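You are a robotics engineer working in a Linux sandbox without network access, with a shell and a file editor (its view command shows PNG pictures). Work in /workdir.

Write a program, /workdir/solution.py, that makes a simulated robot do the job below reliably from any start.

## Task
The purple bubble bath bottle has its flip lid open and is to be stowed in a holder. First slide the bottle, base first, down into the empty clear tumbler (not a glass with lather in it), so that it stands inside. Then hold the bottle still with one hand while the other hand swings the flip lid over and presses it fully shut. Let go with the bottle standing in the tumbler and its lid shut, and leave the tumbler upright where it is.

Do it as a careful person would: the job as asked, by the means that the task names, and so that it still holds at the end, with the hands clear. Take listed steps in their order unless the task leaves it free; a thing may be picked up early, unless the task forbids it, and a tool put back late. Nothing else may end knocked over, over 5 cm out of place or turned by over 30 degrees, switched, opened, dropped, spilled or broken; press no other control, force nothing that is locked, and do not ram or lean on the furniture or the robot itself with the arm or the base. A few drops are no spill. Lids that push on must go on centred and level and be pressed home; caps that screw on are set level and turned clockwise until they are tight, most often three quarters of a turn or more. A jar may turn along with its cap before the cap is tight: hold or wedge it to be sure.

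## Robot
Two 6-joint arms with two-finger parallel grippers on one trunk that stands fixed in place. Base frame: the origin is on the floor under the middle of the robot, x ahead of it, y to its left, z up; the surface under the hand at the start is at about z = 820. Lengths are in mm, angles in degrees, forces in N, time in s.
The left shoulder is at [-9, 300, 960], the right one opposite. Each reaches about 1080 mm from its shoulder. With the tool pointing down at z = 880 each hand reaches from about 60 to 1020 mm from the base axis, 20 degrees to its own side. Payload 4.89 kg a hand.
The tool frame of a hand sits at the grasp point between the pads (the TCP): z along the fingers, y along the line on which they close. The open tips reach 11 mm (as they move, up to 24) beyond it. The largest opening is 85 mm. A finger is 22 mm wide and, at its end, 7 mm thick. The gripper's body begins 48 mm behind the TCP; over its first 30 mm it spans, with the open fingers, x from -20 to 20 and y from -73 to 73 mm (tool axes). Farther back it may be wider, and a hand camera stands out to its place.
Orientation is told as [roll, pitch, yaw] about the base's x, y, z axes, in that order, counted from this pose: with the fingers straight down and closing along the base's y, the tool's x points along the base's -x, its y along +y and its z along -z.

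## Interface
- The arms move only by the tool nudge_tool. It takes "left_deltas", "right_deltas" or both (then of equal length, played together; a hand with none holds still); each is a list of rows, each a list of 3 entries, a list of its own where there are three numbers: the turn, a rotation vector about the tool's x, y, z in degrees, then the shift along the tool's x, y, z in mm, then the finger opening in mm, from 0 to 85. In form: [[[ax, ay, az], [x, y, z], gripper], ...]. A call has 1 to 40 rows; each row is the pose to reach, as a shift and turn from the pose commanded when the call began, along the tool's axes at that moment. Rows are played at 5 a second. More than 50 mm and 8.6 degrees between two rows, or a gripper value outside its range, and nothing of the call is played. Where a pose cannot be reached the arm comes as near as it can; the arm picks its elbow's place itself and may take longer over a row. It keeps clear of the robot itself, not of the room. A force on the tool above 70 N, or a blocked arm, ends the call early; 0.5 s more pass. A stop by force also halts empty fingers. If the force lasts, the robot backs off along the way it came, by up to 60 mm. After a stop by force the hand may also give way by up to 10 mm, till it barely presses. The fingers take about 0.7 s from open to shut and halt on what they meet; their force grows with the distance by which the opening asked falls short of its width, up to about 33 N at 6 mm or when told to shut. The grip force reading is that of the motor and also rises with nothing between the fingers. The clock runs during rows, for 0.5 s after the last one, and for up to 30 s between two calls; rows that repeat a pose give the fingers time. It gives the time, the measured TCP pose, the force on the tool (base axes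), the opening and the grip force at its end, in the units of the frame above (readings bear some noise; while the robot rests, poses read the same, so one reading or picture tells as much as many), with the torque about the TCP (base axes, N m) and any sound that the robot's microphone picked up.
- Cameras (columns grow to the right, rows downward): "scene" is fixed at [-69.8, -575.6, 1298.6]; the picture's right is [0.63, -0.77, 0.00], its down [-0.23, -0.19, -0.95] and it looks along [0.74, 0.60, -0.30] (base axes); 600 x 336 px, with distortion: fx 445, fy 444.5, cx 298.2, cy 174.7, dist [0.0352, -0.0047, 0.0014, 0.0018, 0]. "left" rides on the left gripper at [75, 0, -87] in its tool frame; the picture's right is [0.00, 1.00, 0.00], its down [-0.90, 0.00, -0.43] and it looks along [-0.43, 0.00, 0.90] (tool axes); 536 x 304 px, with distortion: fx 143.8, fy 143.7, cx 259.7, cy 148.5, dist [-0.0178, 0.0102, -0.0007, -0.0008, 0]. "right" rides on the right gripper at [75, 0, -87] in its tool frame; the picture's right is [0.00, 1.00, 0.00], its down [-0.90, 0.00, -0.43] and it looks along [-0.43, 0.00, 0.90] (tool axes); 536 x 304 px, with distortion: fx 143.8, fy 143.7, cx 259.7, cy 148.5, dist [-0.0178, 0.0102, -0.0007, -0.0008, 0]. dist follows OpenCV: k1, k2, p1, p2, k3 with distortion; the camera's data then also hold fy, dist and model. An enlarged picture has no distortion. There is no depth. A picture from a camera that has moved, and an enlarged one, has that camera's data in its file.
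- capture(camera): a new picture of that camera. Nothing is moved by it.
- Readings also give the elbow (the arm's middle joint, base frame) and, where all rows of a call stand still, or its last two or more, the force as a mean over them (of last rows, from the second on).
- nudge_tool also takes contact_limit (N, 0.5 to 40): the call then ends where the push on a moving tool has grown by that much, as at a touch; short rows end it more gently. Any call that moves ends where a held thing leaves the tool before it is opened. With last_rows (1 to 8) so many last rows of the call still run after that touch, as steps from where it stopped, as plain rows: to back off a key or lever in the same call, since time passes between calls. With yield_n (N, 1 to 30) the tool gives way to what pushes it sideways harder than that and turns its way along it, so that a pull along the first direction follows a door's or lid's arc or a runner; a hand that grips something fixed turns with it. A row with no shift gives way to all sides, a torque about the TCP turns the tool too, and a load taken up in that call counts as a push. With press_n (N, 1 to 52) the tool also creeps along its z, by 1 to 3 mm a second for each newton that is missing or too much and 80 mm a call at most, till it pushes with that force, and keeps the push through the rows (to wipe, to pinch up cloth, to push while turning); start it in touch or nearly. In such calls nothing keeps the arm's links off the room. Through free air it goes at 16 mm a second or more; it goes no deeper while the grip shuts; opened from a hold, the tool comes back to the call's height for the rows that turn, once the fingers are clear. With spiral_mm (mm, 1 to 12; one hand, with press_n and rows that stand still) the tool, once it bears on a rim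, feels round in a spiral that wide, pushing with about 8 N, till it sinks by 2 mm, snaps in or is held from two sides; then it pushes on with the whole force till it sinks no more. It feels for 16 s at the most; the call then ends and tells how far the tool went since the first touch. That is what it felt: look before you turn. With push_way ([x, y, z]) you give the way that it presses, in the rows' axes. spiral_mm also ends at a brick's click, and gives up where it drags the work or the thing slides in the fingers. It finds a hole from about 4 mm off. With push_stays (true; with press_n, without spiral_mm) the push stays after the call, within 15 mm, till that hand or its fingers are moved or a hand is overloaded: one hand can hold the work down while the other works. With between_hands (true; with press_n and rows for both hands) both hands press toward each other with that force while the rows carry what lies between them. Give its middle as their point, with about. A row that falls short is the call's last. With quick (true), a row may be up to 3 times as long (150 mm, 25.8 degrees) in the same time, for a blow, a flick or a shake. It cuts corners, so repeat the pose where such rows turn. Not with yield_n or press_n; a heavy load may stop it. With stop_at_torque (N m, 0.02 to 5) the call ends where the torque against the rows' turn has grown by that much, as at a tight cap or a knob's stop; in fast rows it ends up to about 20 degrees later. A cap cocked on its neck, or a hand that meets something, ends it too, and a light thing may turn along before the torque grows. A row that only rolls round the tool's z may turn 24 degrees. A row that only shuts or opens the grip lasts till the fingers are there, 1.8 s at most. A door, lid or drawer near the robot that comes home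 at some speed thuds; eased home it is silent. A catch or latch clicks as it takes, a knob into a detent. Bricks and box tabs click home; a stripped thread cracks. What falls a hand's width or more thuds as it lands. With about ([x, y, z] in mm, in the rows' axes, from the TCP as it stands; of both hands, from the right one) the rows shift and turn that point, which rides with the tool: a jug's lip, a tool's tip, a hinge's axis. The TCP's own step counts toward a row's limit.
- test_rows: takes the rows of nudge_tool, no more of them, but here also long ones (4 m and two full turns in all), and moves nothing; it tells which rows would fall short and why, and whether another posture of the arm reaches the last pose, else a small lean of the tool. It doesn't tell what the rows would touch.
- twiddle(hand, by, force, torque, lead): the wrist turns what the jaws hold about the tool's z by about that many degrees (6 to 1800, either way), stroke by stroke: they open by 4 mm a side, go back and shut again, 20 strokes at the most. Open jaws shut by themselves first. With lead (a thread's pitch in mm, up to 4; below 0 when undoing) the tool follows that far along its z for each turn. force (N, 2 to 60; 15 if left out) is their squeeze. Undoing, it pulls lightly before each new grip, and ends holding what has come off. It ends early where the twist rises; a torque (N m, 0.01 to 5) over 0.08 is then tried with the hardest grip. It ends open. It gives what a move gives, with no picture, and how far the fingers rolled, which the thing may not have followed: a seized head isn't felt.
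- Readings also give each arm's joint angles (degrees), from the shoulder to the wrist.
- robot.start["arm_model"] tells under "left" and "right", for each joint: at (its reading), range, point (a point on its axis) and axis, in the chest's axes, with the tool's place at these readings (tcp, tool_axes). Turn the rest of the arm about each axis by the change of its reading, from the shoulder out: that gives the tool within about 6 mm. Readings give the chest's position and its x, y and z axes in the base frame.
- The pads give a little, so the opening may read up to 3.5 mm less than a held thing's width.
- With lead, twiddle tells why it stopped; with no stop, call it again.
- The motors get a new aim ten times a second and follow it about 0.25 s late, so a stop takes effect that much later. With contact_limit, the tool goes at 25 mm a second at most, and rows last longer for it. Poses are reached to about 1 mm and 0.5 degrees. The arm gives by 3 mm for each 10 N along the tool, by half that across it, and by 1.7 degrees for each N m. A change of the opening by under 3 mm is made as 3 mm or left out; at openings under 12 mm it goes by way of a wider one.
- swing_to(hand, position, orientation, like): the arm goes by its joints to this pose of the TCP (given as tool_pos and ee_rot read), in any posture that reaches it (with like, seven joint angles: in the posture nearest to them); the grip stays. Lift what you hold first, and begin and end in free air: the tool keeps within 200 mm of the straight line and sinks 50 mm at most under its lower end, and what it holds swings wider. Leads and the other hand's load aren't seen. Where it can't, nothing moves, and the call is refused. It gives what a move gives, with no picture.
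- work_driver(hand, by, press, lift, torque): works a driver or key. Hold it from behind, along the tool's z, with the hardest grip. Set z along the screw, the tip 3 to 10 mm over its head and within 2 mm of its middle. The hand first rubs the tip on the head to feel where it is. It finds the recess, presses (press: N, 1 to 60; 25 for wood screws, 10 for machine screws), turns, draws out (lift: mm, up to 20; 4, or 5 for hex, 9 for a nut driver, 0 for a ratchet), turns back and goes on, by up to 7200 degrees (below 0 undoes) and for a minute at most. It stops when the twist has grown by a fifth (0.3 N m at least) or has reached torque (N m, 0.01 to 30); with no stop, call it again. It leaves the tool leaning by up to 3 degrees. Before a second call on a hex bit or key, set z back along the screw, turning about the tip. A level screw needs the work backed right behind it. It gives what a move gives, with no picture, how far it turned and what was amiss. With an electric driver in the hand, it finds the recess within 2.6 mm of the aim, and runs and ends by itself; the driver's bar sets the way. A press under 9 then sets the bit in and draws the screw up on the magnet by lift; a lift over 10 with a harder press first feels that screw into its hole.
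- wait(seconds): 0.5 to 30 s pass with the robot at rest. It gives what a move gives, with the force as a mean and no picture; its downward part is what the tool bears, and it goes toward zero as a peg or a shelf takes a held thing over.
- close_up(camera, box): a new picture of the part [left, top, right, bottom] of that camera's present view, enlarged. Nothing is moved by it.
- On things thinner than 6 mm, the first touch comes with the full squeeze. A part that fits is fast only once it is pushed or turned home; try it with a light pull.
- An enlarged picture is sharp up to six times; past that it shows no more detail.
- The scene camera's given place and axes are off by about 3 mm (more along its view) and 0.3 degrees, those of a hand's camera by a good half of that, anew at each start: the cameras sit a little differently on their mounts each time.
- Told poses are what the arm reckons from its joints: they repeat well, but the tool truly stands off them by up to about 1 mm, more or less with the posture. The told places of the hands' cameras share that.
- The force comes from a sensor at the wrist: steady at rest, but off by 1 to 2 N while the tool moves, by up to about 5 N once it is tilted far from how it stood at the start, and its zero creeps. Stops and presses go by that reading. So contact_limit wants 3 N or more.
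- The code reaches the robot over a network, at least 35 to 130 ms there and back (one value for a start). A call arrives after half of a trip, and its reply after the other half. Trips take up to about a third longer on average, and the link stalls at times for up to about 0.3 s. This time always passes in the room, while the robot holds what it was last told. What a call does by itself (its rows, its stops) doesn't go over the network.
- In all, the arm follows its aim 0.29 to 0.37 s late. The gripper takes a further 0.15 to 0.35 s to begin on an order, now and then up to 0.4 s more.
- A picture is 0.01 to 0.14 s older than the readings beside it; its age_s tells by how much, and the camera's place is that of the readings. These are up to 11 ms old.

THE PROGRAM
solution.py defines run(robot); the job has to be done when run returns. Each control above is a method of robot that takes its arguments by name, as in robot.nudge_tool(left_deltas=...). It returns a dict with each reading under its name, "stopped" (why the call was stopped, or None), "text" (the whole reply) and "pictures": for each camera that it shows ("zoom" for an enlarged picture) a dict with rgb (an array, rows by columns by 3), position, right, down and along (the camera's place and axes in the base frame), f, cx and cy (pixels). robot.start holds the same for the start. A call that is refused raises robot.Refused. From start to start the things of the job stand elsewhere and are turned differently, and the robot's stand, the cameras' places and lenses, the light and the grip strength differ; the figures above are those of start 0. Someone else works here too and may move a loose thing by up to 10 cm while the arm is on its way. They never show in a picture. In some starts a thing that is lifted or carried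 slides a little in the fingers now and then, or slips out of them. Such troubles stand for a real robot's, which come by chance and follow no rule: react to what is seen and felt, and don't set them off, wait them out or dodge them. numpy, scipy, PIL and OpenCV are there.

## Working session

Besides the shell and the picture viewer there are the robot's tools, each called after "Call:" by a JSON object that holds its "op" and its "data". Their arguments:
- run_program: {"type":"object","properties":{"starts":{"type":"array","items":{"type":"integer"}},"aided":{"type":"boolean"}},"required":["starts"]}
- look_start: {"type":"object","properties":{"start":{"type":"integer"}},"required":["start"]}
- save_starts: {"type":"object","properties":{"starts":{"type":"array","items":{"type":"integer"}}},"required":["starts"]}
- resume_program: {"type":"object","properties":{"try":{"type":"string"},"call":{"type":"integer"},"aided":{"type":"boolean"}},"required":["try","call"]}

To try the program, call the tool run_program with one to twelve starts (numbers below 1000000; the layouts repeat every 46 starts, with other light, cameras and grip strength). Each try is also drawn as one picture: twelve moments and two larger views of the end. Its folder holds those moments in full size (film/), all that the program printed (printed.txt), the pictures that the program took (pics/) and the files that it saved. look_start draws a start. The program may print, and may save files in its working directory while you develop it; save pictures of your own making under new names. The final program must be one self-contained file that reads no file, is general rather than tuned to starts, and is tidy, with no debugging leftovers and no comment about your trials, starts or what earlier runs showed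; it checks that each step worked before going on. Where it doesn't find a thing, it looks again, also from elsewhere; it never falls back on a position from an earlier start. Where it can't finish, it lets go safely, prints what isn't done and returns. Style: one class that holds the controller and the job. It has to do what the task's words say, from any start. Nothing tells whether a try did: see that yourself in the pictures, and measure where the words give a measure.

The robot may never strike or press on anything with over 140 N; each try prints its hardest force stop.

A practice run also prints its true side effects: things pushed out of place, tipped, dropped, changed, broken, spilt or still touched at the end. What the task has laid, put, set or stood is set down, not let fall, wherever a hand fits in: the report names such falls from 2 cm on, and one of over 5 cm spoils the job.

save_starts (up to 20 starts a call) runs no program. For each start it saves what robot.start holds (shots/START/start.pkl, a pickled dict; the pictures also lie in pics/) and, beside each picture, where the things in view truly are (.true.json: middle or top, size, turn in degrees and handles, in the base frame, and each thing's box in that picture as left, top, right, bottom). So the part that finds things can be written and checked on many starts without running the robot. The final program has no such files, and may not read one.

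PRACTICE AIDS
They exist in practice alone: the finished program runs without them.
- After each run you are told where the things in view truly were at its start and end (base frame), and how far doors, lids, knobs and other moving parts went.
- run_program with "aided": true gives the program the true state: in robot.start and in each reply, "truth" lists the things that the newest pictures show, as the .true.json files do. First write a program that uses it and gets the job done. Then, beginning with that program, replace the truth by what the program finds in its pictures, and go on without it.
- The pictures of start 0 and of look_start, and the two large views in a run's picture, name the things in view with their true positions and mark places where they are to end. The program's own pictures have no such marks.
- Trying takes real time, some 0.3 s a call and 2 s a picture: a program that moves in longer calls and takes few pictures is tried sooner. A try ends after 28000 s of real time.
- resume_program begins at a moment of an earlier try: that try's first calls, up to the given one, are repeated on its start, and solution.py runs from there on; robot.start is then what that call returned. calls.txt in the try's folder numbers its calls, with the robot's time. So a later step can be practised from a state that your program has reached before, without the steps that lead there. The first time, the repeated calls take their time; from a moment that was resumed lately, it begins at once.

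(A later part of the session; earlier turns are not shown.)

View /workdir/runs/016_start29/film.png

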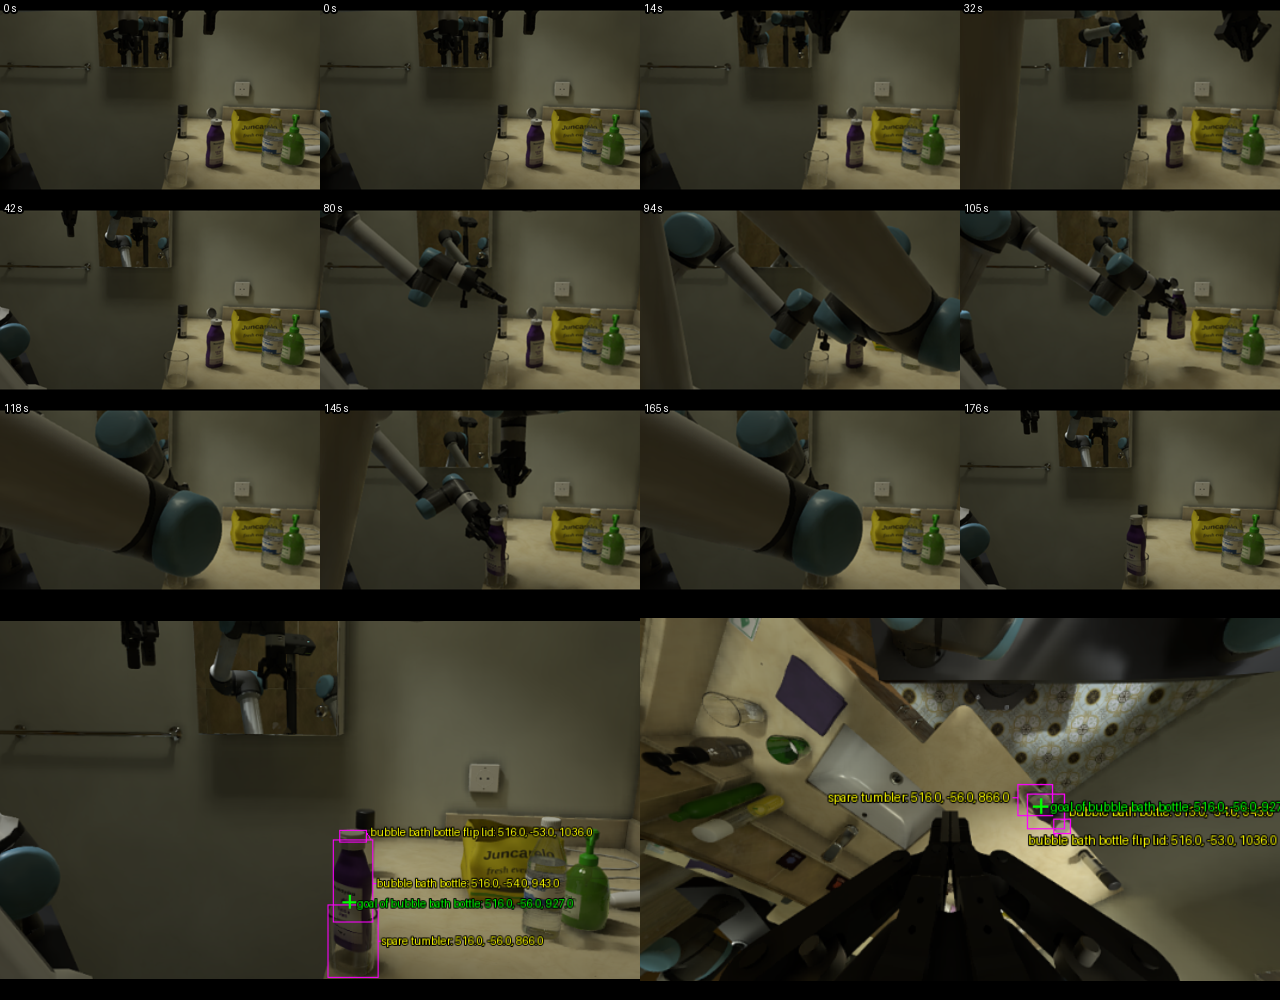

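Call:
{"op": "run_program", "data": {"starts": [0,10,16,24,28,32], "aided": true}}

```text
start 0: the program ran to its end; ended at 160 s after 106 calls; force stops 0; side effects: none; picture: runs/017_start0/film.png
truly, at the start (base frame, mm): bubble bath bottle middle [581.0, -44.0, 908.0], turned -57.0 degrees; spare tumbler middle [508.0, -206.0, 866.0], turned 61.0 degrees; bubble bath bottle flip lid middle [606.0, -28.0, 1014.0], turned to 110.0 degrees (shut 0.0, open 150.0); white lid middle [870.0, -170.0, 1030.0], turned -105.0 degrees
truly, at the end (base frame, mm): bubble bath bottle middle [507.0, -206.0, 943.0], turned -49.0 degrees; spare tumbler middle [508.0, -206.0, 866.0], turned 62.0 degrees; bubble bath bottle flip lid middle [507.0, -206.0, 1036.0], turned to -0.0 degrees (shut 0.0, open 150.0)
truly, parts that move: bubble bath bottle flip lid turns from 0 (shut) to 150 (open) degrees: 110 at the start, -0 to 110.3 on the way, -0 at the end; wall cabinet mirror door turns from 0 (shut) to 105 (open) degrees: 0 at the start, 0 to 0 on the way, 0 at the end; dish soap pump slides from 0 (shut) to 15 (open) mm: -0 at the start, -0 to -0 on the way, -0 at the end; top right drawer slides from 0 (shut) to 380 (open) mm: 0 at the start, 0 to 0 on the way, 0 at the end
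Done: the bottle stands in the tumbler with its lid shut.

start 10: the program ran to its end; ended at 182 s after 106 calls; force stops 0; side effects: none; picture: runs/017_start10/film.png
truly, at the start (base frame, mm): bubble bath bottle middle [903.0, 61.0, 908.0], turned -54.0 degrees; spare tumbler middle [843.0, -52.0, 866.0], turned 127.0 degrees; bubble bath bottle flip lid middle [927.0, 78.0, 1014.0], turned to 110.0 degrees (shut 0.0, open 150.0); lid middle [780.0, 160.0, 964.0], turned -90.0 degrees; deodorant can middle [780.0, 160.0, 897.0], turned -90.0 degrees; wall cabinet mirror door middle [391.0, 587.0, 1429.0], turned to 0.0 degrees (shut 0.0, open 105.0)
truly, at the end (base frame, mm): bubble bath bottle middle [844.0, -52.0, 943.0], turned -36.0 degrees; spare tumbler middle [844.0, -52.0, 866.0], turned 127.0 degrees; bubble bath bottle flip lid middle [843.0, -52.0, 1036.0], turned to -0.0 degrees (shut 0.0, open 150.0); wall cabinet mirror door middle [391.0, 587.0, 1429.0], turned to 0.0 degrees (shut 0.0, open 105.0)
truly, parts that move: bubble bath bottle flip lid turns from 0 (shut) to 150 (open) degrees: 110 at the start, -0 to 110.3 on the way, -0 at the end; wall cabinet mirror door turns from 0 (shut) to 105 (open) degrees: 0 at the start, 0 to 0 on the way, 0 at the end; dish soap pump slides from 0 (shut) to 15 (open) mm: -0 at the start, -0 to -0 on the way, -0 at the end; top right drawer slides from 0 (shut) to 380 (open) mm: 0 at the start, 0 to 0 on the way, 0 at the end; brown hair clip wing turns from 0 (shut) to 50 (open) degrees: -0 at the start, -0 to -0 on the way, -0 at the end; hair dryer switch slides from 0 (shut) to 22 (open) mm: -0 at the start, -0 to -0 on the way, -0 at the end
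Done: the bottle stands in the tumbler with its lid shut.

start 16: the program ran to its end; ended at 425 s after 219 calls; force stops 0; side effects: none; picture: runs/017_start16/film.png
truly, at the start (base frame, mm): bubble bath bottle middle [471.0, 633.0, 908.0], turned 97.0 degrees; spare tumbler middle [488.0, 199.0, 866.0], turned -170.0 degrees; bubble bath bottle flip lid middle [442.0, 629.0, 1014.0], turned to 110.0 degrees (shut 0.0, open 150.0); lid middle [430.0, 731.0, 964.0], turned -90.0 degrees; deodorant can middle [430.0, 731.0, 897.0], turned -90.0 degrees; wall cabinet mirror door middle [41.0, 937.0, 1429.0], turned to 0.0 degrees (shut 0.0, open 105.0)
truly, at the end (base frame, mm): bubble bath bottle middle [489.0, 198.0, 944.0], turned -96.0 degrees; spare tumbler middle [487.0, 199.0, 866.0], turned -167.0 degrees; bubble bath bottle flip lid middle [490.0, 196.0, 1037.0], turned to -0.0 degrees (shut 0.0, open 150.0)
truly, parts that move: bubble bath bottle flip lid turns from 0 (shut) to 150 (open) degrees: 110 at the start, -0 to 110.1 on the way, -0 at the end; wall cabinet mirror door turns from 0 (shut) to 105 (open) degrees: 0 at the start, 0 to 0 on the way, 0 at the end; dish soap pump slides from 0 (shut) to 15 (open) mm: -0 at the start, -0 to -0 on the way, -0 at the end; tap lever turns from 0 (shut) to 25 (open) degrees: -0 at the start, -0 to -0 on the way, -0 at the end; temperature lever turns from -45 (shut) to 45 (open) degrees: -3 at the start, -3 to -3 on the way, -3 at the end; foam soap pump slides from 0 (shut) to 15 (open) mm: -0 at the start, -0 to -0 on the way, -0 at the end; top right drawer slides from 0 (shut) to 380 (open) mm: 0 at the start, 0 to 0 on the way, 0 at the end; brown hair clip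 wing turns from 0 (shut) to 50 (open) degrees: -0 at the start, -0 to -0 on the way, -0 at the end
Setback: the left arm was stopped: stopped in row 12 (left hand): the held thing left the tool; the commanded pose is now the measured one.
Setback: there is no room to take hold of the bottle.
Done: the bottle stands in the tumbler with its lid shut.

start 24: the program ran to its end; ended at 525 s after 301 calls; force stops 0; side effects: none; picture: runs/017_start24/film.png
truly, at the start (base frame, mm): bubble bath bottle middle [836.0, 35.0, 908.0], turned 166.0 degrees; spare tumbler middle [853.0, 202.0, 866.0], turned 167.0 degrees; bubble bath bottle flip lid middle [829.0, 6.0, 1014.0], turned to 110.0 degrees (shut 0.0, open 150.0); wall cabinet mirror door middle [762.0, 634.0, 1429.0], turned to 0.0 degrees (shut 0.0, open 105.0)
truly, at the end (base frame, mm): bubble bath bottle middle [852.0, 203.0, 942.0], turned 156.0 degrees; spare tumbler middle [852.0, 203.0, 866.0], turned 166.0 degrees; bubble bath bottle flip lid middle [840.0, 175.0, 1048.0], turned to 110.8 degrees (shut 0.0, open 150.0); white lid middle [870.0, -170.0, 1030.0], turned -105.0 degrees; lid middle [974.0, 295.0, 964.0], turned -135.0 degrees; paper bag middle [1003.0, -18.0, 881.0]; water bottle middle [870.0, -170.0, 926.0], turned -105.0 degrees; dish soap pump middle [970.0, -194.0, 991.0], slid to -0.0 (shut 0.0, open 15.0); deodorant can middle [974.0, 295.0, 897.0], turned -135.0 degrees; dish soap bottle middle [976.0, -191.0, 889.0], turned -115.0 degrees
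truly, parts that move: bubble bath bottle flip lid turns from 0 (shut) to 150 (open) degrees: 110 at the start, 110 to 110.8 on the way, 110.8 at the end; wall cabinet mirror door turns from 0 (shut) to 105 (open) degrees: 0 at the start, 0 to 0 on the way, 0 at the end; dish soap pump slides from 0 (shut) to 15 (open) mm: -0 at the start, -0 to -0 on the way, -0 at the end; top right drawer slides from 0 (shut) to 380 (open) mm: 0 at the start, 0 to 0 on the way, 0 at the end; brown hair clip wing turns from 0 (shut) to 50 (open) degrees: -0 at the start, -0 to -0 on the way, -0 at the end; top left drawer slides from 0 (shut) to 380 (open) mm: 0 at the start, 0 to 0 on the way, 0 at the end
Setback: this grip leaves no room to swing the lid.
Setback: there is no room to take hold of the bottle.
Setback: there is no room to take hold of the bottle.
Setback: there is no room to take hold of the bottle.
Setback: there is no room to take hold of the bottle.
Setback: there is no room to take hold of the bottle.
Not done.

start 28: the program ran to its end; ended at 523 s after 252 calls; force stops 0; side effects: none; picture: runs/017_start28/film.png
truly, at the start (base frame, mm): bubble bath bottle middle [979.0, 183.0, 908.0], turned 167.0 degrees; spare tumbler middle [665.0, -93.0, 866.0], turned 126.0 degrees; bubble bath bottle flip lid middle [973.0, 154.0, 1014.0], turned to 110.0 degrees (shut 0.0, open 150.0); white lid middle [834.0, -205.0, 1030.0], turned -105.0 degrees; water bottle middle [834.0, -205.0, 926.0], turned -105.0 degrees; wall cabinet mirror door middle [727.0, 598.0, 1429.0], turned to 0.0 degrees (shut 0.0, open 105.0); dish soap pump middle [934.0, -229.0, 991.0], slid to -0.0 (shut 0.0, open 15.0)
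truly, at the end (base frame, mm): bubble bath bottle middle [979.0, 183.0, 908.0], turned 167.0 degrees; spare tumbler middle [665.0, -93.0, 866.0], turned 126.0 degrees; bubble bath bottle flip lid middle [973.0, 154.0, 1014.0], turned to 110.0 degrees (shut 0.0, open 150.0); lid middle [969.0, 290.0, 964.0], turned -135.0 degrees; deodorant can middle [969.0, 290.0, 897.0], turned -135.0 degrees; white lid middle [834.0, -205.0, 1030.0], turned -105.0 degrees; paper bag middle [968.0, -53.0, 881.0]; dish soap pump middle [934.0, -229.0, 991.0], slid to -0.0 (shut 0.0, open 15.0); water bottle middle [834.0, -205.0, 926.0], turned -105.0 degrees; dish soap bottle middle [940.0, -226.0, 889.0], turned -115.0 degrees; hair dryer switch middle [1114.0, -263.0, 860.0], slid to -0.0 (shut 0.0, open 22.0); top left drawer middle [1019.0, 197.0, 664.0], slid to 0.0 (shut 0.0, open 380.0)
truly, parts that move: bubble bath bottle flip lid turns from 0 (shut) to 150 (open) degrees: 110 at the start, 110 to 110 on the way, 110 at the end; wall cabinet mirror door turns from 0 (shut) to 105 (open) degrees: 0 at the start, 0 to 0 on the way, 0 at the end; dish soap pump slides from 0 (shut) to 15 (open) mm: -0 at the start, -0 to -0 on the way, -0 at the end; top left drawer slides from 0 (shut) to 380 (open) mm: 0 at the start, 0 to 0 on the way, 0 at the end; hair dryer switch slides from 0 (shut) to 22 (open) mm: -0 at the start, -0 to -0 on the way, -0 at the end
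Setback: there is no room to take hold of the bottle.
Setback: there is no room to take hold of the bottle.
Setback: there is no room to take hold of the bottle.
Setback: there is no room to take hold of the bottle.
Setback: there is no room to take hold of the bottle.
Setback: there is no room to take hold of the bottle.
Not done.

start 32: the program ran to its end; ended at 169 s after 110 calls; force stops 0; side effects: none; picture: runs/017_start32/film.png
truly, at the start (base frame, mm): bubble bath bottle middle [502.0, -129.0, 908.0], turned -111.0 degrees; spare tumbler middle [412.0, -397.0, 866.0], turned -23.0 degrees; bubble bath bottle flip lid middle [530.0, -139.0, 1014.0], turned to 110.0 degrees (shut 0.0, open 150.0)
truly, at the end (base frame, mm): bubble bath bottle middle [410.0, -398.0, 944.0], turned -71.0 degrees; spare tumbler middle [411.0, -398.0, 866.0], turned -26.0 degrees; bubble bath bottle flip lid middle [409.0, -398.0, 1037.0], turned to -0.0 degrees (shut 0.0, open 150.0)
truly, parts that move: bubble bath bottle flip lid turns from 0 (shut) to 150 (open) degrees: 110 at the start, -0 to 110.3 on the way, -0 at the end; wall cabinet mirror door turns from 0 (shut) to 105 (open) degrees: 0 at the start, 0 to 0 on the way, 0 at the end; dish soap pump slides from 0 (shut) to 15 (open) mm: -0 at the start, -0 to -0 on the way, -0 at the end; top right drawer slides from 0 (shut) to 380 (open) mm: 0 at the start, 0 to 0 on the way, 0 at the end; drain stopper turns from 0 (shut) to 90 (open) degrees: 90 at the start, 90 to 90 on the way, 90 at the end
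Done: the bottle stands in the tumbler with its lid shut.
```

```bash
cd /workdir && ls && ls runs | tail -20 && cat dev/mk.sh && cat dev/wrap.py && cat dev/off.py && wc -l dev/main.py
```

```text
dev
pics
runs
shots
solution.py
start0
view
013_start21
013_start31
013_start4
013_start9
014_start10
014_start14
014_start16
014_start19
014_start2
014_start23
014_start26
014_start3
015_start16
016_start29
017_start0
017_start10
017_start16
017_start24
017_start28
017_start32
cd /workdir; if [ "$1" = clean ]; then cp dev/main.py solution.py; else cat dev/main.py dev/wrap.py > solution.py; fi; python -m py_compile solution.py; rm -rf __pycache__


# ---------------- dev logging only
import time, pickle, functools
VERBOSE_DUMP = True
def run(robot):
    TR = {}; LOG = []; N = [0]; t0 = time.time()
    class Spy:
        Refused = robot.Refused; start = robot.start
        def __getattr__(s, k):
            def f(**kw):
                r = getattr(robot, k)(**kw); N[0] += 1
                for t in r.get('truth', []): TR[t['name']] = t
                if k == 'nudge_tool':
                    h = 'left' if 'left_deltas' in kw else 'right'; heard = [l for l in r['text'].split('\n') if l.startswith('heard')]
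                    if r['stopped'] or heard or len(kw) > 1: LOG.append(f"     #{N[0]} {h} {[k for k in kw if 'deltas' not in k]} {r[h+'_tool_pos']} F {r[h+'_force']} gap {r[h+'_finger_gap']} {r['stopped']} {heard}")
                return r
            return f
    c = BottleStower(Spy()); fits = []; dump = []
    f1 = lambda v: np.round(np.array(v, float), 1).tolist()
    def vs():
        out = ''
        b = TR.get('bubble bath bottle'); t = TR.get('spare tumbler'); l = TR.get('bubble bath bottle flip lid')
        if c.bottle is not None:
            out += f" B {f1(c.bottle[:3,3])} yaw {heading(c.bottle[:3,0]):.0f} tilt {np.degrees(np.arccos(min(1,c.bottle[2,2]))):.1f}"
            if b: out += f" err {f1(placed(c.bottle,87.7*UP)-b['centre'])} {wrapped(heading(c.bottle[:3,0])-b['yaw']):.0f} ttilt {b['tilt']}"
        if c.rim is not None and t: out += f" Terr {f1(c.rim[:2]-t['centre'][:2])}"
        out += f" lid {c.lid_angle:.0f}" + (f"/{l['now']:.0f}" if l else '')
        if c.holder: out += f" grip {f1(c.grip[:3,3])} gap {c.gap(c.holder)}"
        return out
    def wrap(name):
        fn = getattr(c, name)
        def g(*a, **k):
            n0 = len(fits); r = None
            try:
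                r = fn(*a, **k); return r
            finally:
                ex = ''
                if name in ('check_bottle', 'check_held', 'refind_tumbler', 'find_bottle', 'find_tumbler'):
                    ex = ' m ' + ' '.join((f"{f['bottle_match']:.2f}" if f['bottle'] is not None else '') + (f"/{f['rim_match']:.2f}" if f['rim'] is not None else '') for f in fits[n0:][-9:])
                    if len(fits) > n0:
                        f = r if isinstance(r, dict) else fits[-1]
                        dump.append(dict(name=name, call=N[0], bottle=f['bottle'], rim=f['rim'], lid=c.lid_angle, truth=dict(TR), views=[{k: v for k, v in w.items() if k != 'tone'} for w in f['views']], raw=[w['position'] for w in f['raw']]))
                if name == 'measure_lid' and r is not None: ex = f" -> {r} " + ' '.join(f'{100*x:.0f}' for x in c.lid_scores[::2])
                if name == 'plan_grip' and r: ex = f" {r[0]} bearing {heading(r[1][:3,2]):.0f} dip {np.degrees(np.arcsin(-r[1][2,2])):.0f} cost {c.plan_cost:.1f}"
                LOG.append(f"#{N[0]} t{c.state['t']:.0f} r{time.time()-t0:.0f} {name}{ex}" + (vs() if name not in ('measure_lid', 'plan_grip') else ''))
                del fits[n0:]
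                open('log.txt', 'w').write('\n'.join(LOG) + '\n')
        setattr(c, name, g)
    al = c.align
    def spy(views, *a, **k):
        fits.append(dict(al(views, *a, **k), raw=views)); return fits[-1]
    c.align = spy
    for name in ('find_tumbler', 'find_bottle', 'check_bottle', 'check_held', 'measure_lid', 'plan_grip', 'refind_tumbler', 'seat', 'swing_lid', 'set_down', 'let_go', 'clear_hands', 'attempt'): wrap(name)
    mc = c.map_clutter
    def mc2(views):
        mc(views); pickle.dump(dict(clutter=c.clutter.data, bottle=c.bottle, rim=c.rim, views=[{k: v for k, v in w.items() if k != 'tone'} for w in views]), open('scene.pkl', 'wb'))
    c.map_clutter = mc2
    try: c.run()
    finally: pickle.dump(dump, open('fits.pkl', 'wb'))
import sys; sys.path.insert(0,'/workdir/dev')
import pickle,time,numpy as np
from main import *
class Fake:
    class Refused(Exception): pass
    def __init__(s,start): s.start=dict(start)
    def capture(s,camera): return {'pictures':{camera:s.start['pictures'][camera]}}
def setpose(c,h,T,gap=None):
    c.state=dict(c.state); c.state[h+'_tool_pos']=T[:3,3]; c.state[h+'_ee_rot']=Rotation.from_matrix(T[:3,:3]@np.diag([-1,1,-1])).as_euler('xyz',degrees=True)
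    if gap is not None: c.state[h+'_finger_gap']=gap
def load(run):
    st=int(run.split('start')[1]); c=BottleStower(Fake(pickle.load(open(f'/workdir/shots/{st%46}/start.pkl','rb'))))
    V,T=pickle.load(open(f'/workdir/runs/{run}/out.pkl','rb'))[:2]; out=[]
    for v in V:
        if 'tool' in v:
            M=np.eye(4); M[:3,3],M[:3,:3]=v['tool']; setpose(c,v['cam'],M,0 if run[:3]=='014' else 85)
        out.append(c.prepared({k:x for k,x in v.items() if k!='tool'},v['cam']))
    return c,out,T
if __name__=='__main__':
    for run in sys.argv[1:]:
        c,V,T=load(run); t=time.time(); al=c.align; log=[]
        def spy(*a,**k):
            f=al(*a,**k); log.append(f); return f
        c.align=spy
        c.find_tumbler(V); t1=time.time()-t
        print(run,'T',(c.rim[:2]-T['spare tumbler']['centre'][:2]).round(1),[(f['rim'].round().astype(int).tolist(),round(float(f['rim_match']),2)) for f in log],round(t1,1)); log.clear()
        f=c.find_bottle(V); b=T['bubble bath bottle']
        print('   B',(c.bottle[:2,3]-b['centre'][:2]).round(1),round(wrapped(heading(c.bottle[:3,0])-b['yaw']),1),[round(float(f['bottle_match']),2) for f in log],round(time.time()-t-t1,1),'lid',c.measure_lid(f),np.round(c.lid_scores[::2],2).tolist())
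1087 dev/main.py
```

```bash
cd /workdir && sed -n 1,420p dev/main.py
```

```text
"""Stand the bubble bath bottle in the clear tumbler, then shut its flip lid with the other hand.

Lengths are in mm and angles in degrees; poses are 4 x 4 matrices in the base frame.
The bottle's own frame has its origin in the middle of its base, x along its broad faces,
y toward the hinge and z up its axis. Solids are arrays of balls, one row (x, y, z, radius) each.
A step that goes wrong raises RuntimeError; the hands are then cleared and the job is taken up anew.
"""
from itertools import product

import cv2
import numpy as np
from numpy.linalg import inv, norm
from scipy import ndimage
from scipy.spatial import cKDTree
from scipy.spatial.distance import cdist
from scipy.spatial.transform import Rotation

UP = np.array([0.0, 0.0, 1.0])
COUNTER = 820.0

# Robot
SIDE = {"left": 1, "right": -1}
OTHER = {"left": "right", "right": "left"}
CAMERAS = ("left", "right", "scene")
ARM_BASE = np.array([60.0, 420.0, 960.0])
UPPER_ARM, FOREARM, WRIST_ASIDE, WRIST, TOOL = 425.0, 392.0, 134.0, 100.0, 242.0
JOINT_LOW = np.array([-160, -88, 18, -58, 18, -165])
JOINT_HIGH = np.array([160, 105, 156, 265, 162, 165])
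LENS_IN_TOOL = np.array([75.0, 0.0, -87.0])
OPEN, SHUT = 85.0, 0.0
# Places to look from and to wait at: x, distance to the hand's own side, z, dip of the fingers
SURVEY = ((360, 320, 1250, 90), (420, 190, 1250, 90), (520, 320, 1250, 85), (550, 180, 1250, 76),
          (620, 310, 1240, 68), (700, 150, 1230, 64), (720, 260, 1230, 60))
PARK = (330, 340, 1310, 90)
# Walls are not looked for, so the arms keep this near to the middle unless the work lies farther out
LEEWAY = 565.0

# Bottle: height, half width and half thickness; labels: from and to which angle and height
PROFILE = np.array([(0, 29.5, 17.5), (3, 32.7, 19.9), (8, 33.5, 20.9), (30, 33.7, 21.1), (45, 33.1, 20.6),
                    (65, 30.5, 18.7), (85, 32.6, 20.1), (105, 33.3, 20.3), (118, 32.9, 19.8),
                    (125, 31.6, 18.9), (135, 26.7, 16.5), (145, 21.9, 16.9), (155, 18.2, 17.5), (160, 17.3, 17)])
LABELS = ((-152.4, -27.6, 15.9, 105.3), (36.4, 143.6, 20.1, 94.6))
CAP_RADIUS, CAP_FOOT, CAP_TOP = 19.3, 160.0, 175.3
HINGE = np.array([0.0, 19.5, 177.0])
LID_UNDER, LID_TOP, LID_AJAR = -1.4, 8.1, 110.0
NOTHING, PURPLE, LABEL, CAP, LID = range(5)
GRIP_HEIGHT = 105.0

# Tumbler
RIM_HEIGHT, RIM_RADIUS = COUNTER + 91.5, 38.3
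SEATED = COUNTER + 38.0

PLAIN_EDGE, PURPLE_EDGE, DARK_LINE = range(3)
MATCHED = 0.25


def unit(vectors):
    return vectors / norm(vectors, axis=-1, keepdims=True)


def rigid(shift=(0, 0, 0), turn=(0, 0, 0)):
    """The pose with this shift and this rotation vector."""
    pose = np.eye(4)
    pose[:3, :3] = Rotation.from_rotvec(np.radians(turn)).as_matrix()
    pose[:3, 3] = shift
    return pose


def turn_of(pose):
    return Rotation.from_matrix(pose[:3, :3]).as_rotvec(degrees=True)


def heading(vector):
    return np.degrees(np.arctan2(vector[1], vector[0]))


def wrapped(angle):
    return (angle + 180) % 360 - 180


def placed(pose, points):
    """Points or balls, carried from the pose's frame into its parent's."""
    points = np.array(points, float)
    points[..., :3] = points[..., :3] @ pose[:3, :3].T + pose[:3, 3]
    return points


def balls(points, radius):
    points = np.reshape(points, (-1, 3))
    return np.c_[points, np.full(len(points), radius)]


def ring(radius, height, count):
    angles = np.linspace(0, 2 * np.pi, count)
    return np.c_[radius * np.cos(angles), radius * np.sin(angles), np.full(count, height)]


def distance(some, others):
    return (cdist(some[:, :3], others[:, :3]) - some[:, 3:] - others[:, 3]).min()


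def pointing(place, bearing, dip, roll=0):
    """Tool pose whose fingers point along a bearing and dip below the level, camera underneath."""
    return rigid(place, bearing * UP) @ rigid(turn=(0, 90 + dip, 0)) @ rigid(turn=roll * UP)


class BottleStower:
    def __init__(self, robot):
        self.robot = robot
        self.state = robot.start
        self.clicked = self.pressed = False
        self.opening = dict.fromkeys(SIDE, OPEN)
        self.hand_solids = {}
        self.build_bottle()
        self.lenses = {camera: self.picture(camera) for camera in CAMERAS}
        self.lens_poses = {hand: self.where(hand) for hand in SIDE}
        self.leeway = {hand: max(LEEWAY, self.sprawl(hand, self.arm_solid(hand, self.where(hand), OPEN, False)) + 10)
                       for hand in SIDE}
        self.clutter = None
        self.bottle = None
        self.lid_angle = LID_AJAR
        self.rim = None
        self.holder = None
        self.grip = None
        self.picked_at = None

    # ------------------------------------------------------------------ shapes

    @staticmethod
    def section(height):
        """Half width, half thickness and squareness of the bottle's oval section."""
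        return (np.interp(height, PROFILE[:, 0], PROFILE[:, 1]), np.interp(height, PROFILE[:, 0], PROFILE[:, 2]),
                np.interp(height, (125, 155), (2.53, 2)))

    def skin(self, angle, height):
        angle, height = np.broadcast_arrays(np.radians(angle), height)
        wide, thick, power = self.section(height)
        scale = (abs(np.cos(angle)) ** power + abs(np.sin(angle)) ** power) ** (-1 / power)
        return np.stack([wide * np.cos(angle) * scale, thick * np.sin(angle) * scale, height], -1)

    @staticmethod
    def lid_frame(angle):
        """The lid's middle and axes in the bottle's frame."""
        return rigid(HINGE, (-angle, 0, 0)) @ rigid((0, -HINGE[1], 0))

    def build_bottle(self):
        """The bottle as a grid of parts, as a surface with normals, and as the curves drawn on it."""
        x, y, z = np.ogrid[-40:41, -25:26, -1:178]
        wide, thick, power = self.section(z)
        body = (abs(x / wide) ** power + abs(y / thick) ** power < 1) & (z >= 0) & (z < CAP_FOOT)
        around = np.degrees(np.arctan2(y / thick, x / wide))
        self.parts = (body * PURPLE).astype(np.uint8)
        self.parts[(np.hypot(x, y) < CAP_RADIUS) & (z >= CAP_FOOT) & (z <= CAP_TOP)] = CAP
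        self.curves = [(self.skin(np.arange(0, 361, 10), 1), PURPLE),
                       (ring(CAP_RADIUS, CAP_FOOT, 25), CAP), (ring(CAP_RADIUS, CAP_TOP, 25), CAP)]
        for first, last, low, high in LABELS:
            self.parts[body & (around > first) & (around < last) & (z > low) & (z < high)] = LABEL
            self.curves += [(self.skin(angle, np.linspace(low + 3, high - 3, 14)), LABEL) for angle in (first, last)]
            self.curves += [(self.skin(np.linspace(first + 5, last - 5, 10), level), LABEL) for level in (low, high)]
        angle, height = np.meshgrid(np.arange(0, 361, 3), np.arange(6, 158, 4))
        self.surface = self.skin(angle, height)
        self.normals = unit(np.cross(self.skin(angle + 1, height) - self.skin(angle - 1, height),
                                     self.skin(angle, height + 2) - self.skin(angle, height - 2)))

    def bottle_solid(self, pose):
        lid = np.vstack([ring(CAP_RADIUS - 3, 3.5, 12), [(0, 0, 3.5), (0, -20, 3.5)]])
        return placed(pose, np.vstack([balls(self.surface[::3, ::10], 1), balls(ring(CAP_RADIUS - 8, 168, 7), 8),
                                       placed(self.lid_frame(self.lid_angle), balls(lid, 5))]))

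    def tumbler_solid(self):
        walls = [ring(RIM_RADIUS - 5, -depth, 19) for depth in range(5, 90, 16)]
        return balls(np.vstack(walls) + self.rim[:3], 6)

    def hand_solid(self, opening):
        """The gripper and its camera in the tool frame, as boxes filled with balls."""
        opening = round(opening)
        if opening not in self.hand_solids:
            half, span = opening / 2, 62 + 13 * opening / OPEN
            tip = 11 + 13 * np.sqrt(max(0.0, 1 - (opening / OPEN) ** 2))
            boxes = [((-20, -span, -94), (20, span, -48)), ((-38, -38, -240), (38, 38, -85)),
                     ((-55, -18, -114), (-31, 18, -78)), ((35, -14, -115), (99, 14, -78))]
            for side in (1, -1):
                boxes += [((-11, side * half, tip - 37), (11, side * (half + 13), tip)),
                          ((-17, side * half, tip - 72), (17, side * (half + span + 20) / 2, tip - 37))]
            filled = []
            for corners in boxes:
                low, high = np.min(corners, 0), np.max(corners, 0)
                radius = (high - low).min() / 2
                counts = np.ceil((high - low - 2 * radius) / (1.4 * radius) - 0.01).astype(int) + 1
                filled.append(balls(list(product(*map(np.linspace, low + radius, high - radius, counts))), radius))
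            self.hand_solids[opening] = np.vstack(filled)
        return self.hand_solids[opening]

    def arm_solid(self, hand, pose, opening, strict=True):
        """The whole arm, elbow up, with its tool at this pose; if strict, None where it is out of reach."""
        side, fingers, base = SIDE[hand], pose[:3, 2], self.base(hand)
        wrist = pose[:3, 3] - TOOL * fingers
        offset = wrist - base
        swing = np.arctan2(offset[1], offset[0]) + side * np.arcsin(min(1, WRIST_ASIDE / norm(offset[:2])))
        ahead = np.array([np.cos(swing), np.sin(swing), 0])
        inward = side * np.array([ahead[1], -ahead[0], 0])
        link = unit(side * np.cross(inward, fingers))
        out, up = (offset - WRIST * link) @ ahead, (offset - WRIST * link)[2]
        bend = np.arccos(np.clip((out ** 2 + up ** 2 - UPPER_ARM ** 2 - FOREARM ** 2)
                                 / (2 * UPPER_ARM * FOREARM), -1, 1))
        lean = np.arctan2(out, up) - np.arctan2(FOREARM * np.sin(bend), UPPER_ARM + FOREARM * np.cos(bend))
        joints = np.degrees([swing, lean, bend, lean + bend + np.pi / 2 - np.arctan2(link @ ahead, link[2]),
                             np.arccos(np.clip(fingers @ inward, -1, 1)),
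                             np.arctan2(link @ pose[:3, 1], -link @ pose[:3, 0])])
        joints[3] = wrapped(joints[3] - 103) + 103
        if strict and (norm(offset[:2]) < 180 or (joints < JOINT_LOW).any() or (joints > JOINT_HIGH).any()):
            return None
        elbow = base + UPPER_ARM * (ahead * np.sin(lean) + UP * np.cos(lean))
        knee = wrist - WRIST * link
        return np.vstack([placed(pose, self.hand_solid(opening)),
                          balls(np.linspace(base, elbow, 7) + WRIST_ASIDE * inward, 62),
                          balls(np.linspace(elbow, knee - WRIST_ASIDE * inward, 8), 50),
                          balls([knee - WRIST_ASIDE / 2 * inward, knee, (knee + wrist) / 2, wrist], 52)])

    def arm_now(self, hand):
        """The arm as it stands, with what it carries."""
        arm = self.arm_solid(hand, self.where(hand), min(self.gap(hand), OPEN), strict=False)
        return np.vstack([arm, self.bottle_solid(self.bottle)]) if hand == self.holder else arm

    @staticmethod
    def sprawl(hand, arm):
        """How far the arm stands out to its own side."""
        return (SIDE[hand] * arm[:, 1] + arm[:, 3]).max()

    @staticmethod
    def base(hand):
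        return ARM_BASE * (1, SIDE[hand], 1)

    # ------------------------------------------------------------------ moving

    def where(self, hand):
        pose = rigid(self.state[hand + "_tool_pos"])
        angles = Rotation.from_euler("xyz", self.state[hand + "_ee_rot"], degrees=True)
        pose[:3, :3] = angles.as_matrix() @ np.diag([-1, 1, -1])
        return pose

    def gap(self, hand):
        return self.state[hand + "_finger_gap"]

    def nudge(self, hand, steps, **options):
        """Play poses given in the tool's present frame; returns why the call stopped early, if it did."""
        rows = [[turn_of(step).tolist(), step[:3, 3].tolist(), self.opening[hand]] for step in steps]
        self.state = self.robot.nudge_tool(**{hand + "_deltas": rows}, **options)
        self.clicked |= any(line.startswith("heard") and "click" in line for line in self.state["text"].split("\n"))
        if hand == self.holder:
            self.bottle = self.where(hand) @ inv(self.grip)
        return self.state["stopped"]

    def play(self, hand, poses, **options):
        """Go through these poses. A stop is a setback, unless a touch is being felt for."""
        for first in range(0, len(poses), 22):
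            chunk = list(poses[first:first + 22])
            origin = inv(self.where(hand))
            stopped = self.nudge(hand, [origin @ pose for pose in chunk + chunk[-1:]], **options)
            if stopped and "contact_limit" in options:
                return True
            if stopped:
                raise RuntimeError(f"the {hand} arm was stopped: {stopped}")
            if norm(self.where(hand)[:3, 3] - chunk[-1][:3, 3]) > 20:
                raise RuntimeError(f"the {hand} arm fell short of its aim")
        return False

    def fingers(self, hand, opening):
        if self.opening[hand] != opening:
            self.opening[hand] = opening
            self.nudge(hand, [np.eye(4)] * 5)

    @staticmethod
    def line(start, goal, step):
        shift, turn = goal[:3, 3] - start[:3, 3], turn_of(inv(start) @ goal)
        count = int(max(norm(shift) / step, norm(turn) * 5 / step)) + 1
        return [rigid(share * shift) @ start @ rigid(turn=share * turn) for share in np.arange(1, count + 1) / count]

    def slide(self, hand, goal, step=20, **options):
        return self.play(hand, self.line(self.where(hand), goal, step), **options)

    def arc(self, hand, start, goal, step):
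        """Poses on a way that swings about the arm's base, which keeps an upright load upright."""
        base = self.base(hand)
        wrists = [pose @ rigid(-TOOL * UP) for pose in (start, goal)]
        swings = [heading(wrist[:3, 3] - base) for wrist in wrists]
        first, last = [inv(rigid(base, swing * UP)) @ wrist for swing, wrist in zip(swings, wrists)]
        shift, turn = last[:3, 3] - first[:3, 3], turn_of(inv(first) @ last)
        dense = [rigid(base, np.interp(share, (0, 1), swings) * UP) @ rigid(share * shift) @ first
                 @ rigid(turn=share * turn) @ rigid(TOOL * UP) for share in np.linspace(0, 1, 9)]
        return [pose for a, b in zip(dense, dense[1:]) for pose in self.line(a, b, step)]

    def room(self, hand, poses, opening, things, load=None):
        """The least distance from the arm and its load to the counter, the clutter and these things."""
        least = np.inf
        for pose in poses:
            arm = self.arm_solid(hand, pose, opening)
            if arm is None:
                return -np.inf
            least = min(least, (arm[:, 2] - arm[:, 3]).min() - COUNTER + 15,
                        self.leeway[hand] - self.sprawl(hand, arm) + 10)
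            if load is not None:
                arm = np.vstack([arm, placed(pose, load)])
            if len(things):
                least = min(least, distance(arm, np.vstack(things)))
            if self.clutter is not None:
                least = min(least, (self.clutter.query(arm[:, :3], distance_upper_bound=130)[0] - arm[:, 3]).min())
        return least

    def loose_things(self):
        things = [] if self.rim is None else [self.tumbler_solid()]
        return things if self.bottle is None or self.holder else things + [self.bottle_solid(self.bottle)]

    def route(self, hand, goal):
        """A free way to the goal: straight on if it can be, else over the top; None if there is none."""
        start, carrying = self.where(hand), hand == self.holder
        load = self.bottle_solid(inv(self.grip)) if carrying else None
        things = self.loose_things() + [self.arm_now(OTHER[hand]) + (0, 0, 0, 10)]
        opening, step = min(self.gap(hand), OPEN), 22 if carrying else 34
        ends = [self.room(hand, [pose], opening, things, load) for pose in (start, goal)]
        needed = min([35] + [end - 3 for end in ends if np.isfinite(end)])
        stops = [[start, goal]]
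        for level in (1080, 1140, 1200, 1270):
            above = [rigid(max(0, level - pose[2, 3]) * UP) @ pose for pose in (start, goal)]
            stops.append([start, *above, goal])
        if not carrying:
            stops += [way[:2] + [self.station(hand, SURVEY[0])] + way[2:] for way in stops[1:]]
        best, widest = None, min(needed, 8)
        for way in stops:
            legs = [(a, b) for a, b in zip(way, way[1:]) if not np.allclose(a, b)]
            poses = [pose for a, b in legs for pose in self.arc(hand, a, b, step)] or [goal]
            room = self.room(hand, poses[1:] or poses, opening, things, load)
            if room >= needed:
                return poses
            if room > widest:
                best, widest = poses, room
        return best

    def travel(self, hand, goal):
        poses = self.route(hand, goal)
        if poses is None:
            raise RuntimeError(f"the {hand} arm has no free way")
        self.play(hand, self.thinned(poses, 30 if hand == self.holder else 45))

    @staticmethod
    def thinned(poses, step):
        """The same way in as few rows as this step allows."""
        kept = poses[:1]
        for pose, following in zip(poses[1:], poses[2:]):
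            change = inv(kept[-1]) @ following
            if norm(change[:3, 3]) > step or norm(turn_of(change)) > step / 6:
                kept.append(pose)
        return kept + poses[-1:]

    @staticmethod
    def station(hand, spot):
        return pointing((spot[0], SIDE[hand] * spot[1], spot[2]), 0, spot[3])

    def park(self, hand):
        goal = self.station(hand, PARK)
        if norm(self.where(hand)[:3, 3] - goal[:3, 3]) > 20:
            self.travel(hand, goal)

    # ------------------------------------------------------------------ pictures

    def prepared(self, view, camera):
        """A picture with its log colours and purpleness, and the arms that may block its sight."""
        rgb = cv2.GaussianBlur(view["rgb"].astype(np.float32), (0, 0), 0.6 if "dist" in view else 1.0)
        red, green, blue = rgb.transpose(2, 0, 1)
        purple = np.clip((np.minimum(1.4 * red, blue) - green) / (np.maximum(blue, green) + 10) / 0.3, 0, 1)
        arms = np.vstack([self.arm_solid(hand, self.where(hand), min(self.gap(hand), OPEN), strict=False)
                          for hand in SIDE])
        view = {key: np.asarray(value) for key, value in view.items()}
        arms = arms[norm(arms[:, :3] - view["position"], axis=1) > arms[:, 3] + 28]
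        return dict(view, camera=camera, arms=arms, tone=np.dstack([np.log(rgb + 12), purple]))

    def picture(self, camera):
        return self.prepared(self.robot.capture(camera=camera)["pictures"][camera], camera)

    def close_ups(self, solid, cameras=CAMERAS):
        """Enlarged pictures of this solid from those cameras that have it in sight."""
        views = []
        for camera in cameras:
            lens = dict(self.lenses[camera])
            if camera in SIDE:
                change = self.where(camera) @ inv(self.lens_poses[camera])
                lens.update({axis: change[:3, :3] @ lens[axis] for axis in ("right", "down", "along")},
                            position=placed(change, lens["position"]))
            size = np.array(lens["rgb"].shape[1::-1])
            pixels = self.project(lens, solid[:, :3])
            pixels = pixels[((pixels > 0) & (pixels < size)).all(1)]
            if len(pixels) < len(solid) / 4:
                continue
            half = np.maximum(0.6 * np.ptp(pixels, axis=0) + 6, 28)
            middle = (pixels.min(0) + pixels.max(0)) / 2
            box = np.r_[np.maximum(middle - half, 0), np.minimum(middle + half, size)].astype(int).tolist()
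            views.append(self.prepared(self.robot.close_up(camera=camera, box=box)["pictures"]["zoom"], camera))
        return views

    @staticmethod
    def project(view, points):
        offset = points - view["position"]
        depth = np.maximum(offset @ view["along"], 1e-3)
        x, y = offset @ view["right"] / depth, offset @ view["down"] / depth
        if "dist" in view:
            k1, k2, p1, p2 = view["dist"][:4]
            x, y = np.clip(x, -4, 4), np.clip(y, -4, 4)
            r2 = np.minimum(x * x + y * y, 5)
            gain = 1 + k1 * r2 + k2 * r2 * r2
            x, y = (x * gain + 2 * p1 * x * y + p2 * (r2 + 2 * x * x),
                    y * gain + 2 * p2 * x * y + p1 * (r2 + 2 * y * y))
        pixels = np.stack([view["cx"] + view["f"] * x, view["cy"] + view.get("fy", view["f"]) * y], -1)
        return np.clip(pixels, -999, 1999).astype(np.float32)

    @staticmethod
    def rays(view, pixels):
        matrix = np.array([[view["f"], 0, view["cx"]], [0, view["fy"], view["cy"]], [0, 0, 1]])
        flat = cv2.undistortPoints(pixels.reshape(-1, 1, 2).astype(float), matrix, view["dist"]).reshape(pixels.shape)
        return flat[..., :1] * view["right"] + flat[..., 1:] * view["down"] + view["along"]
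```

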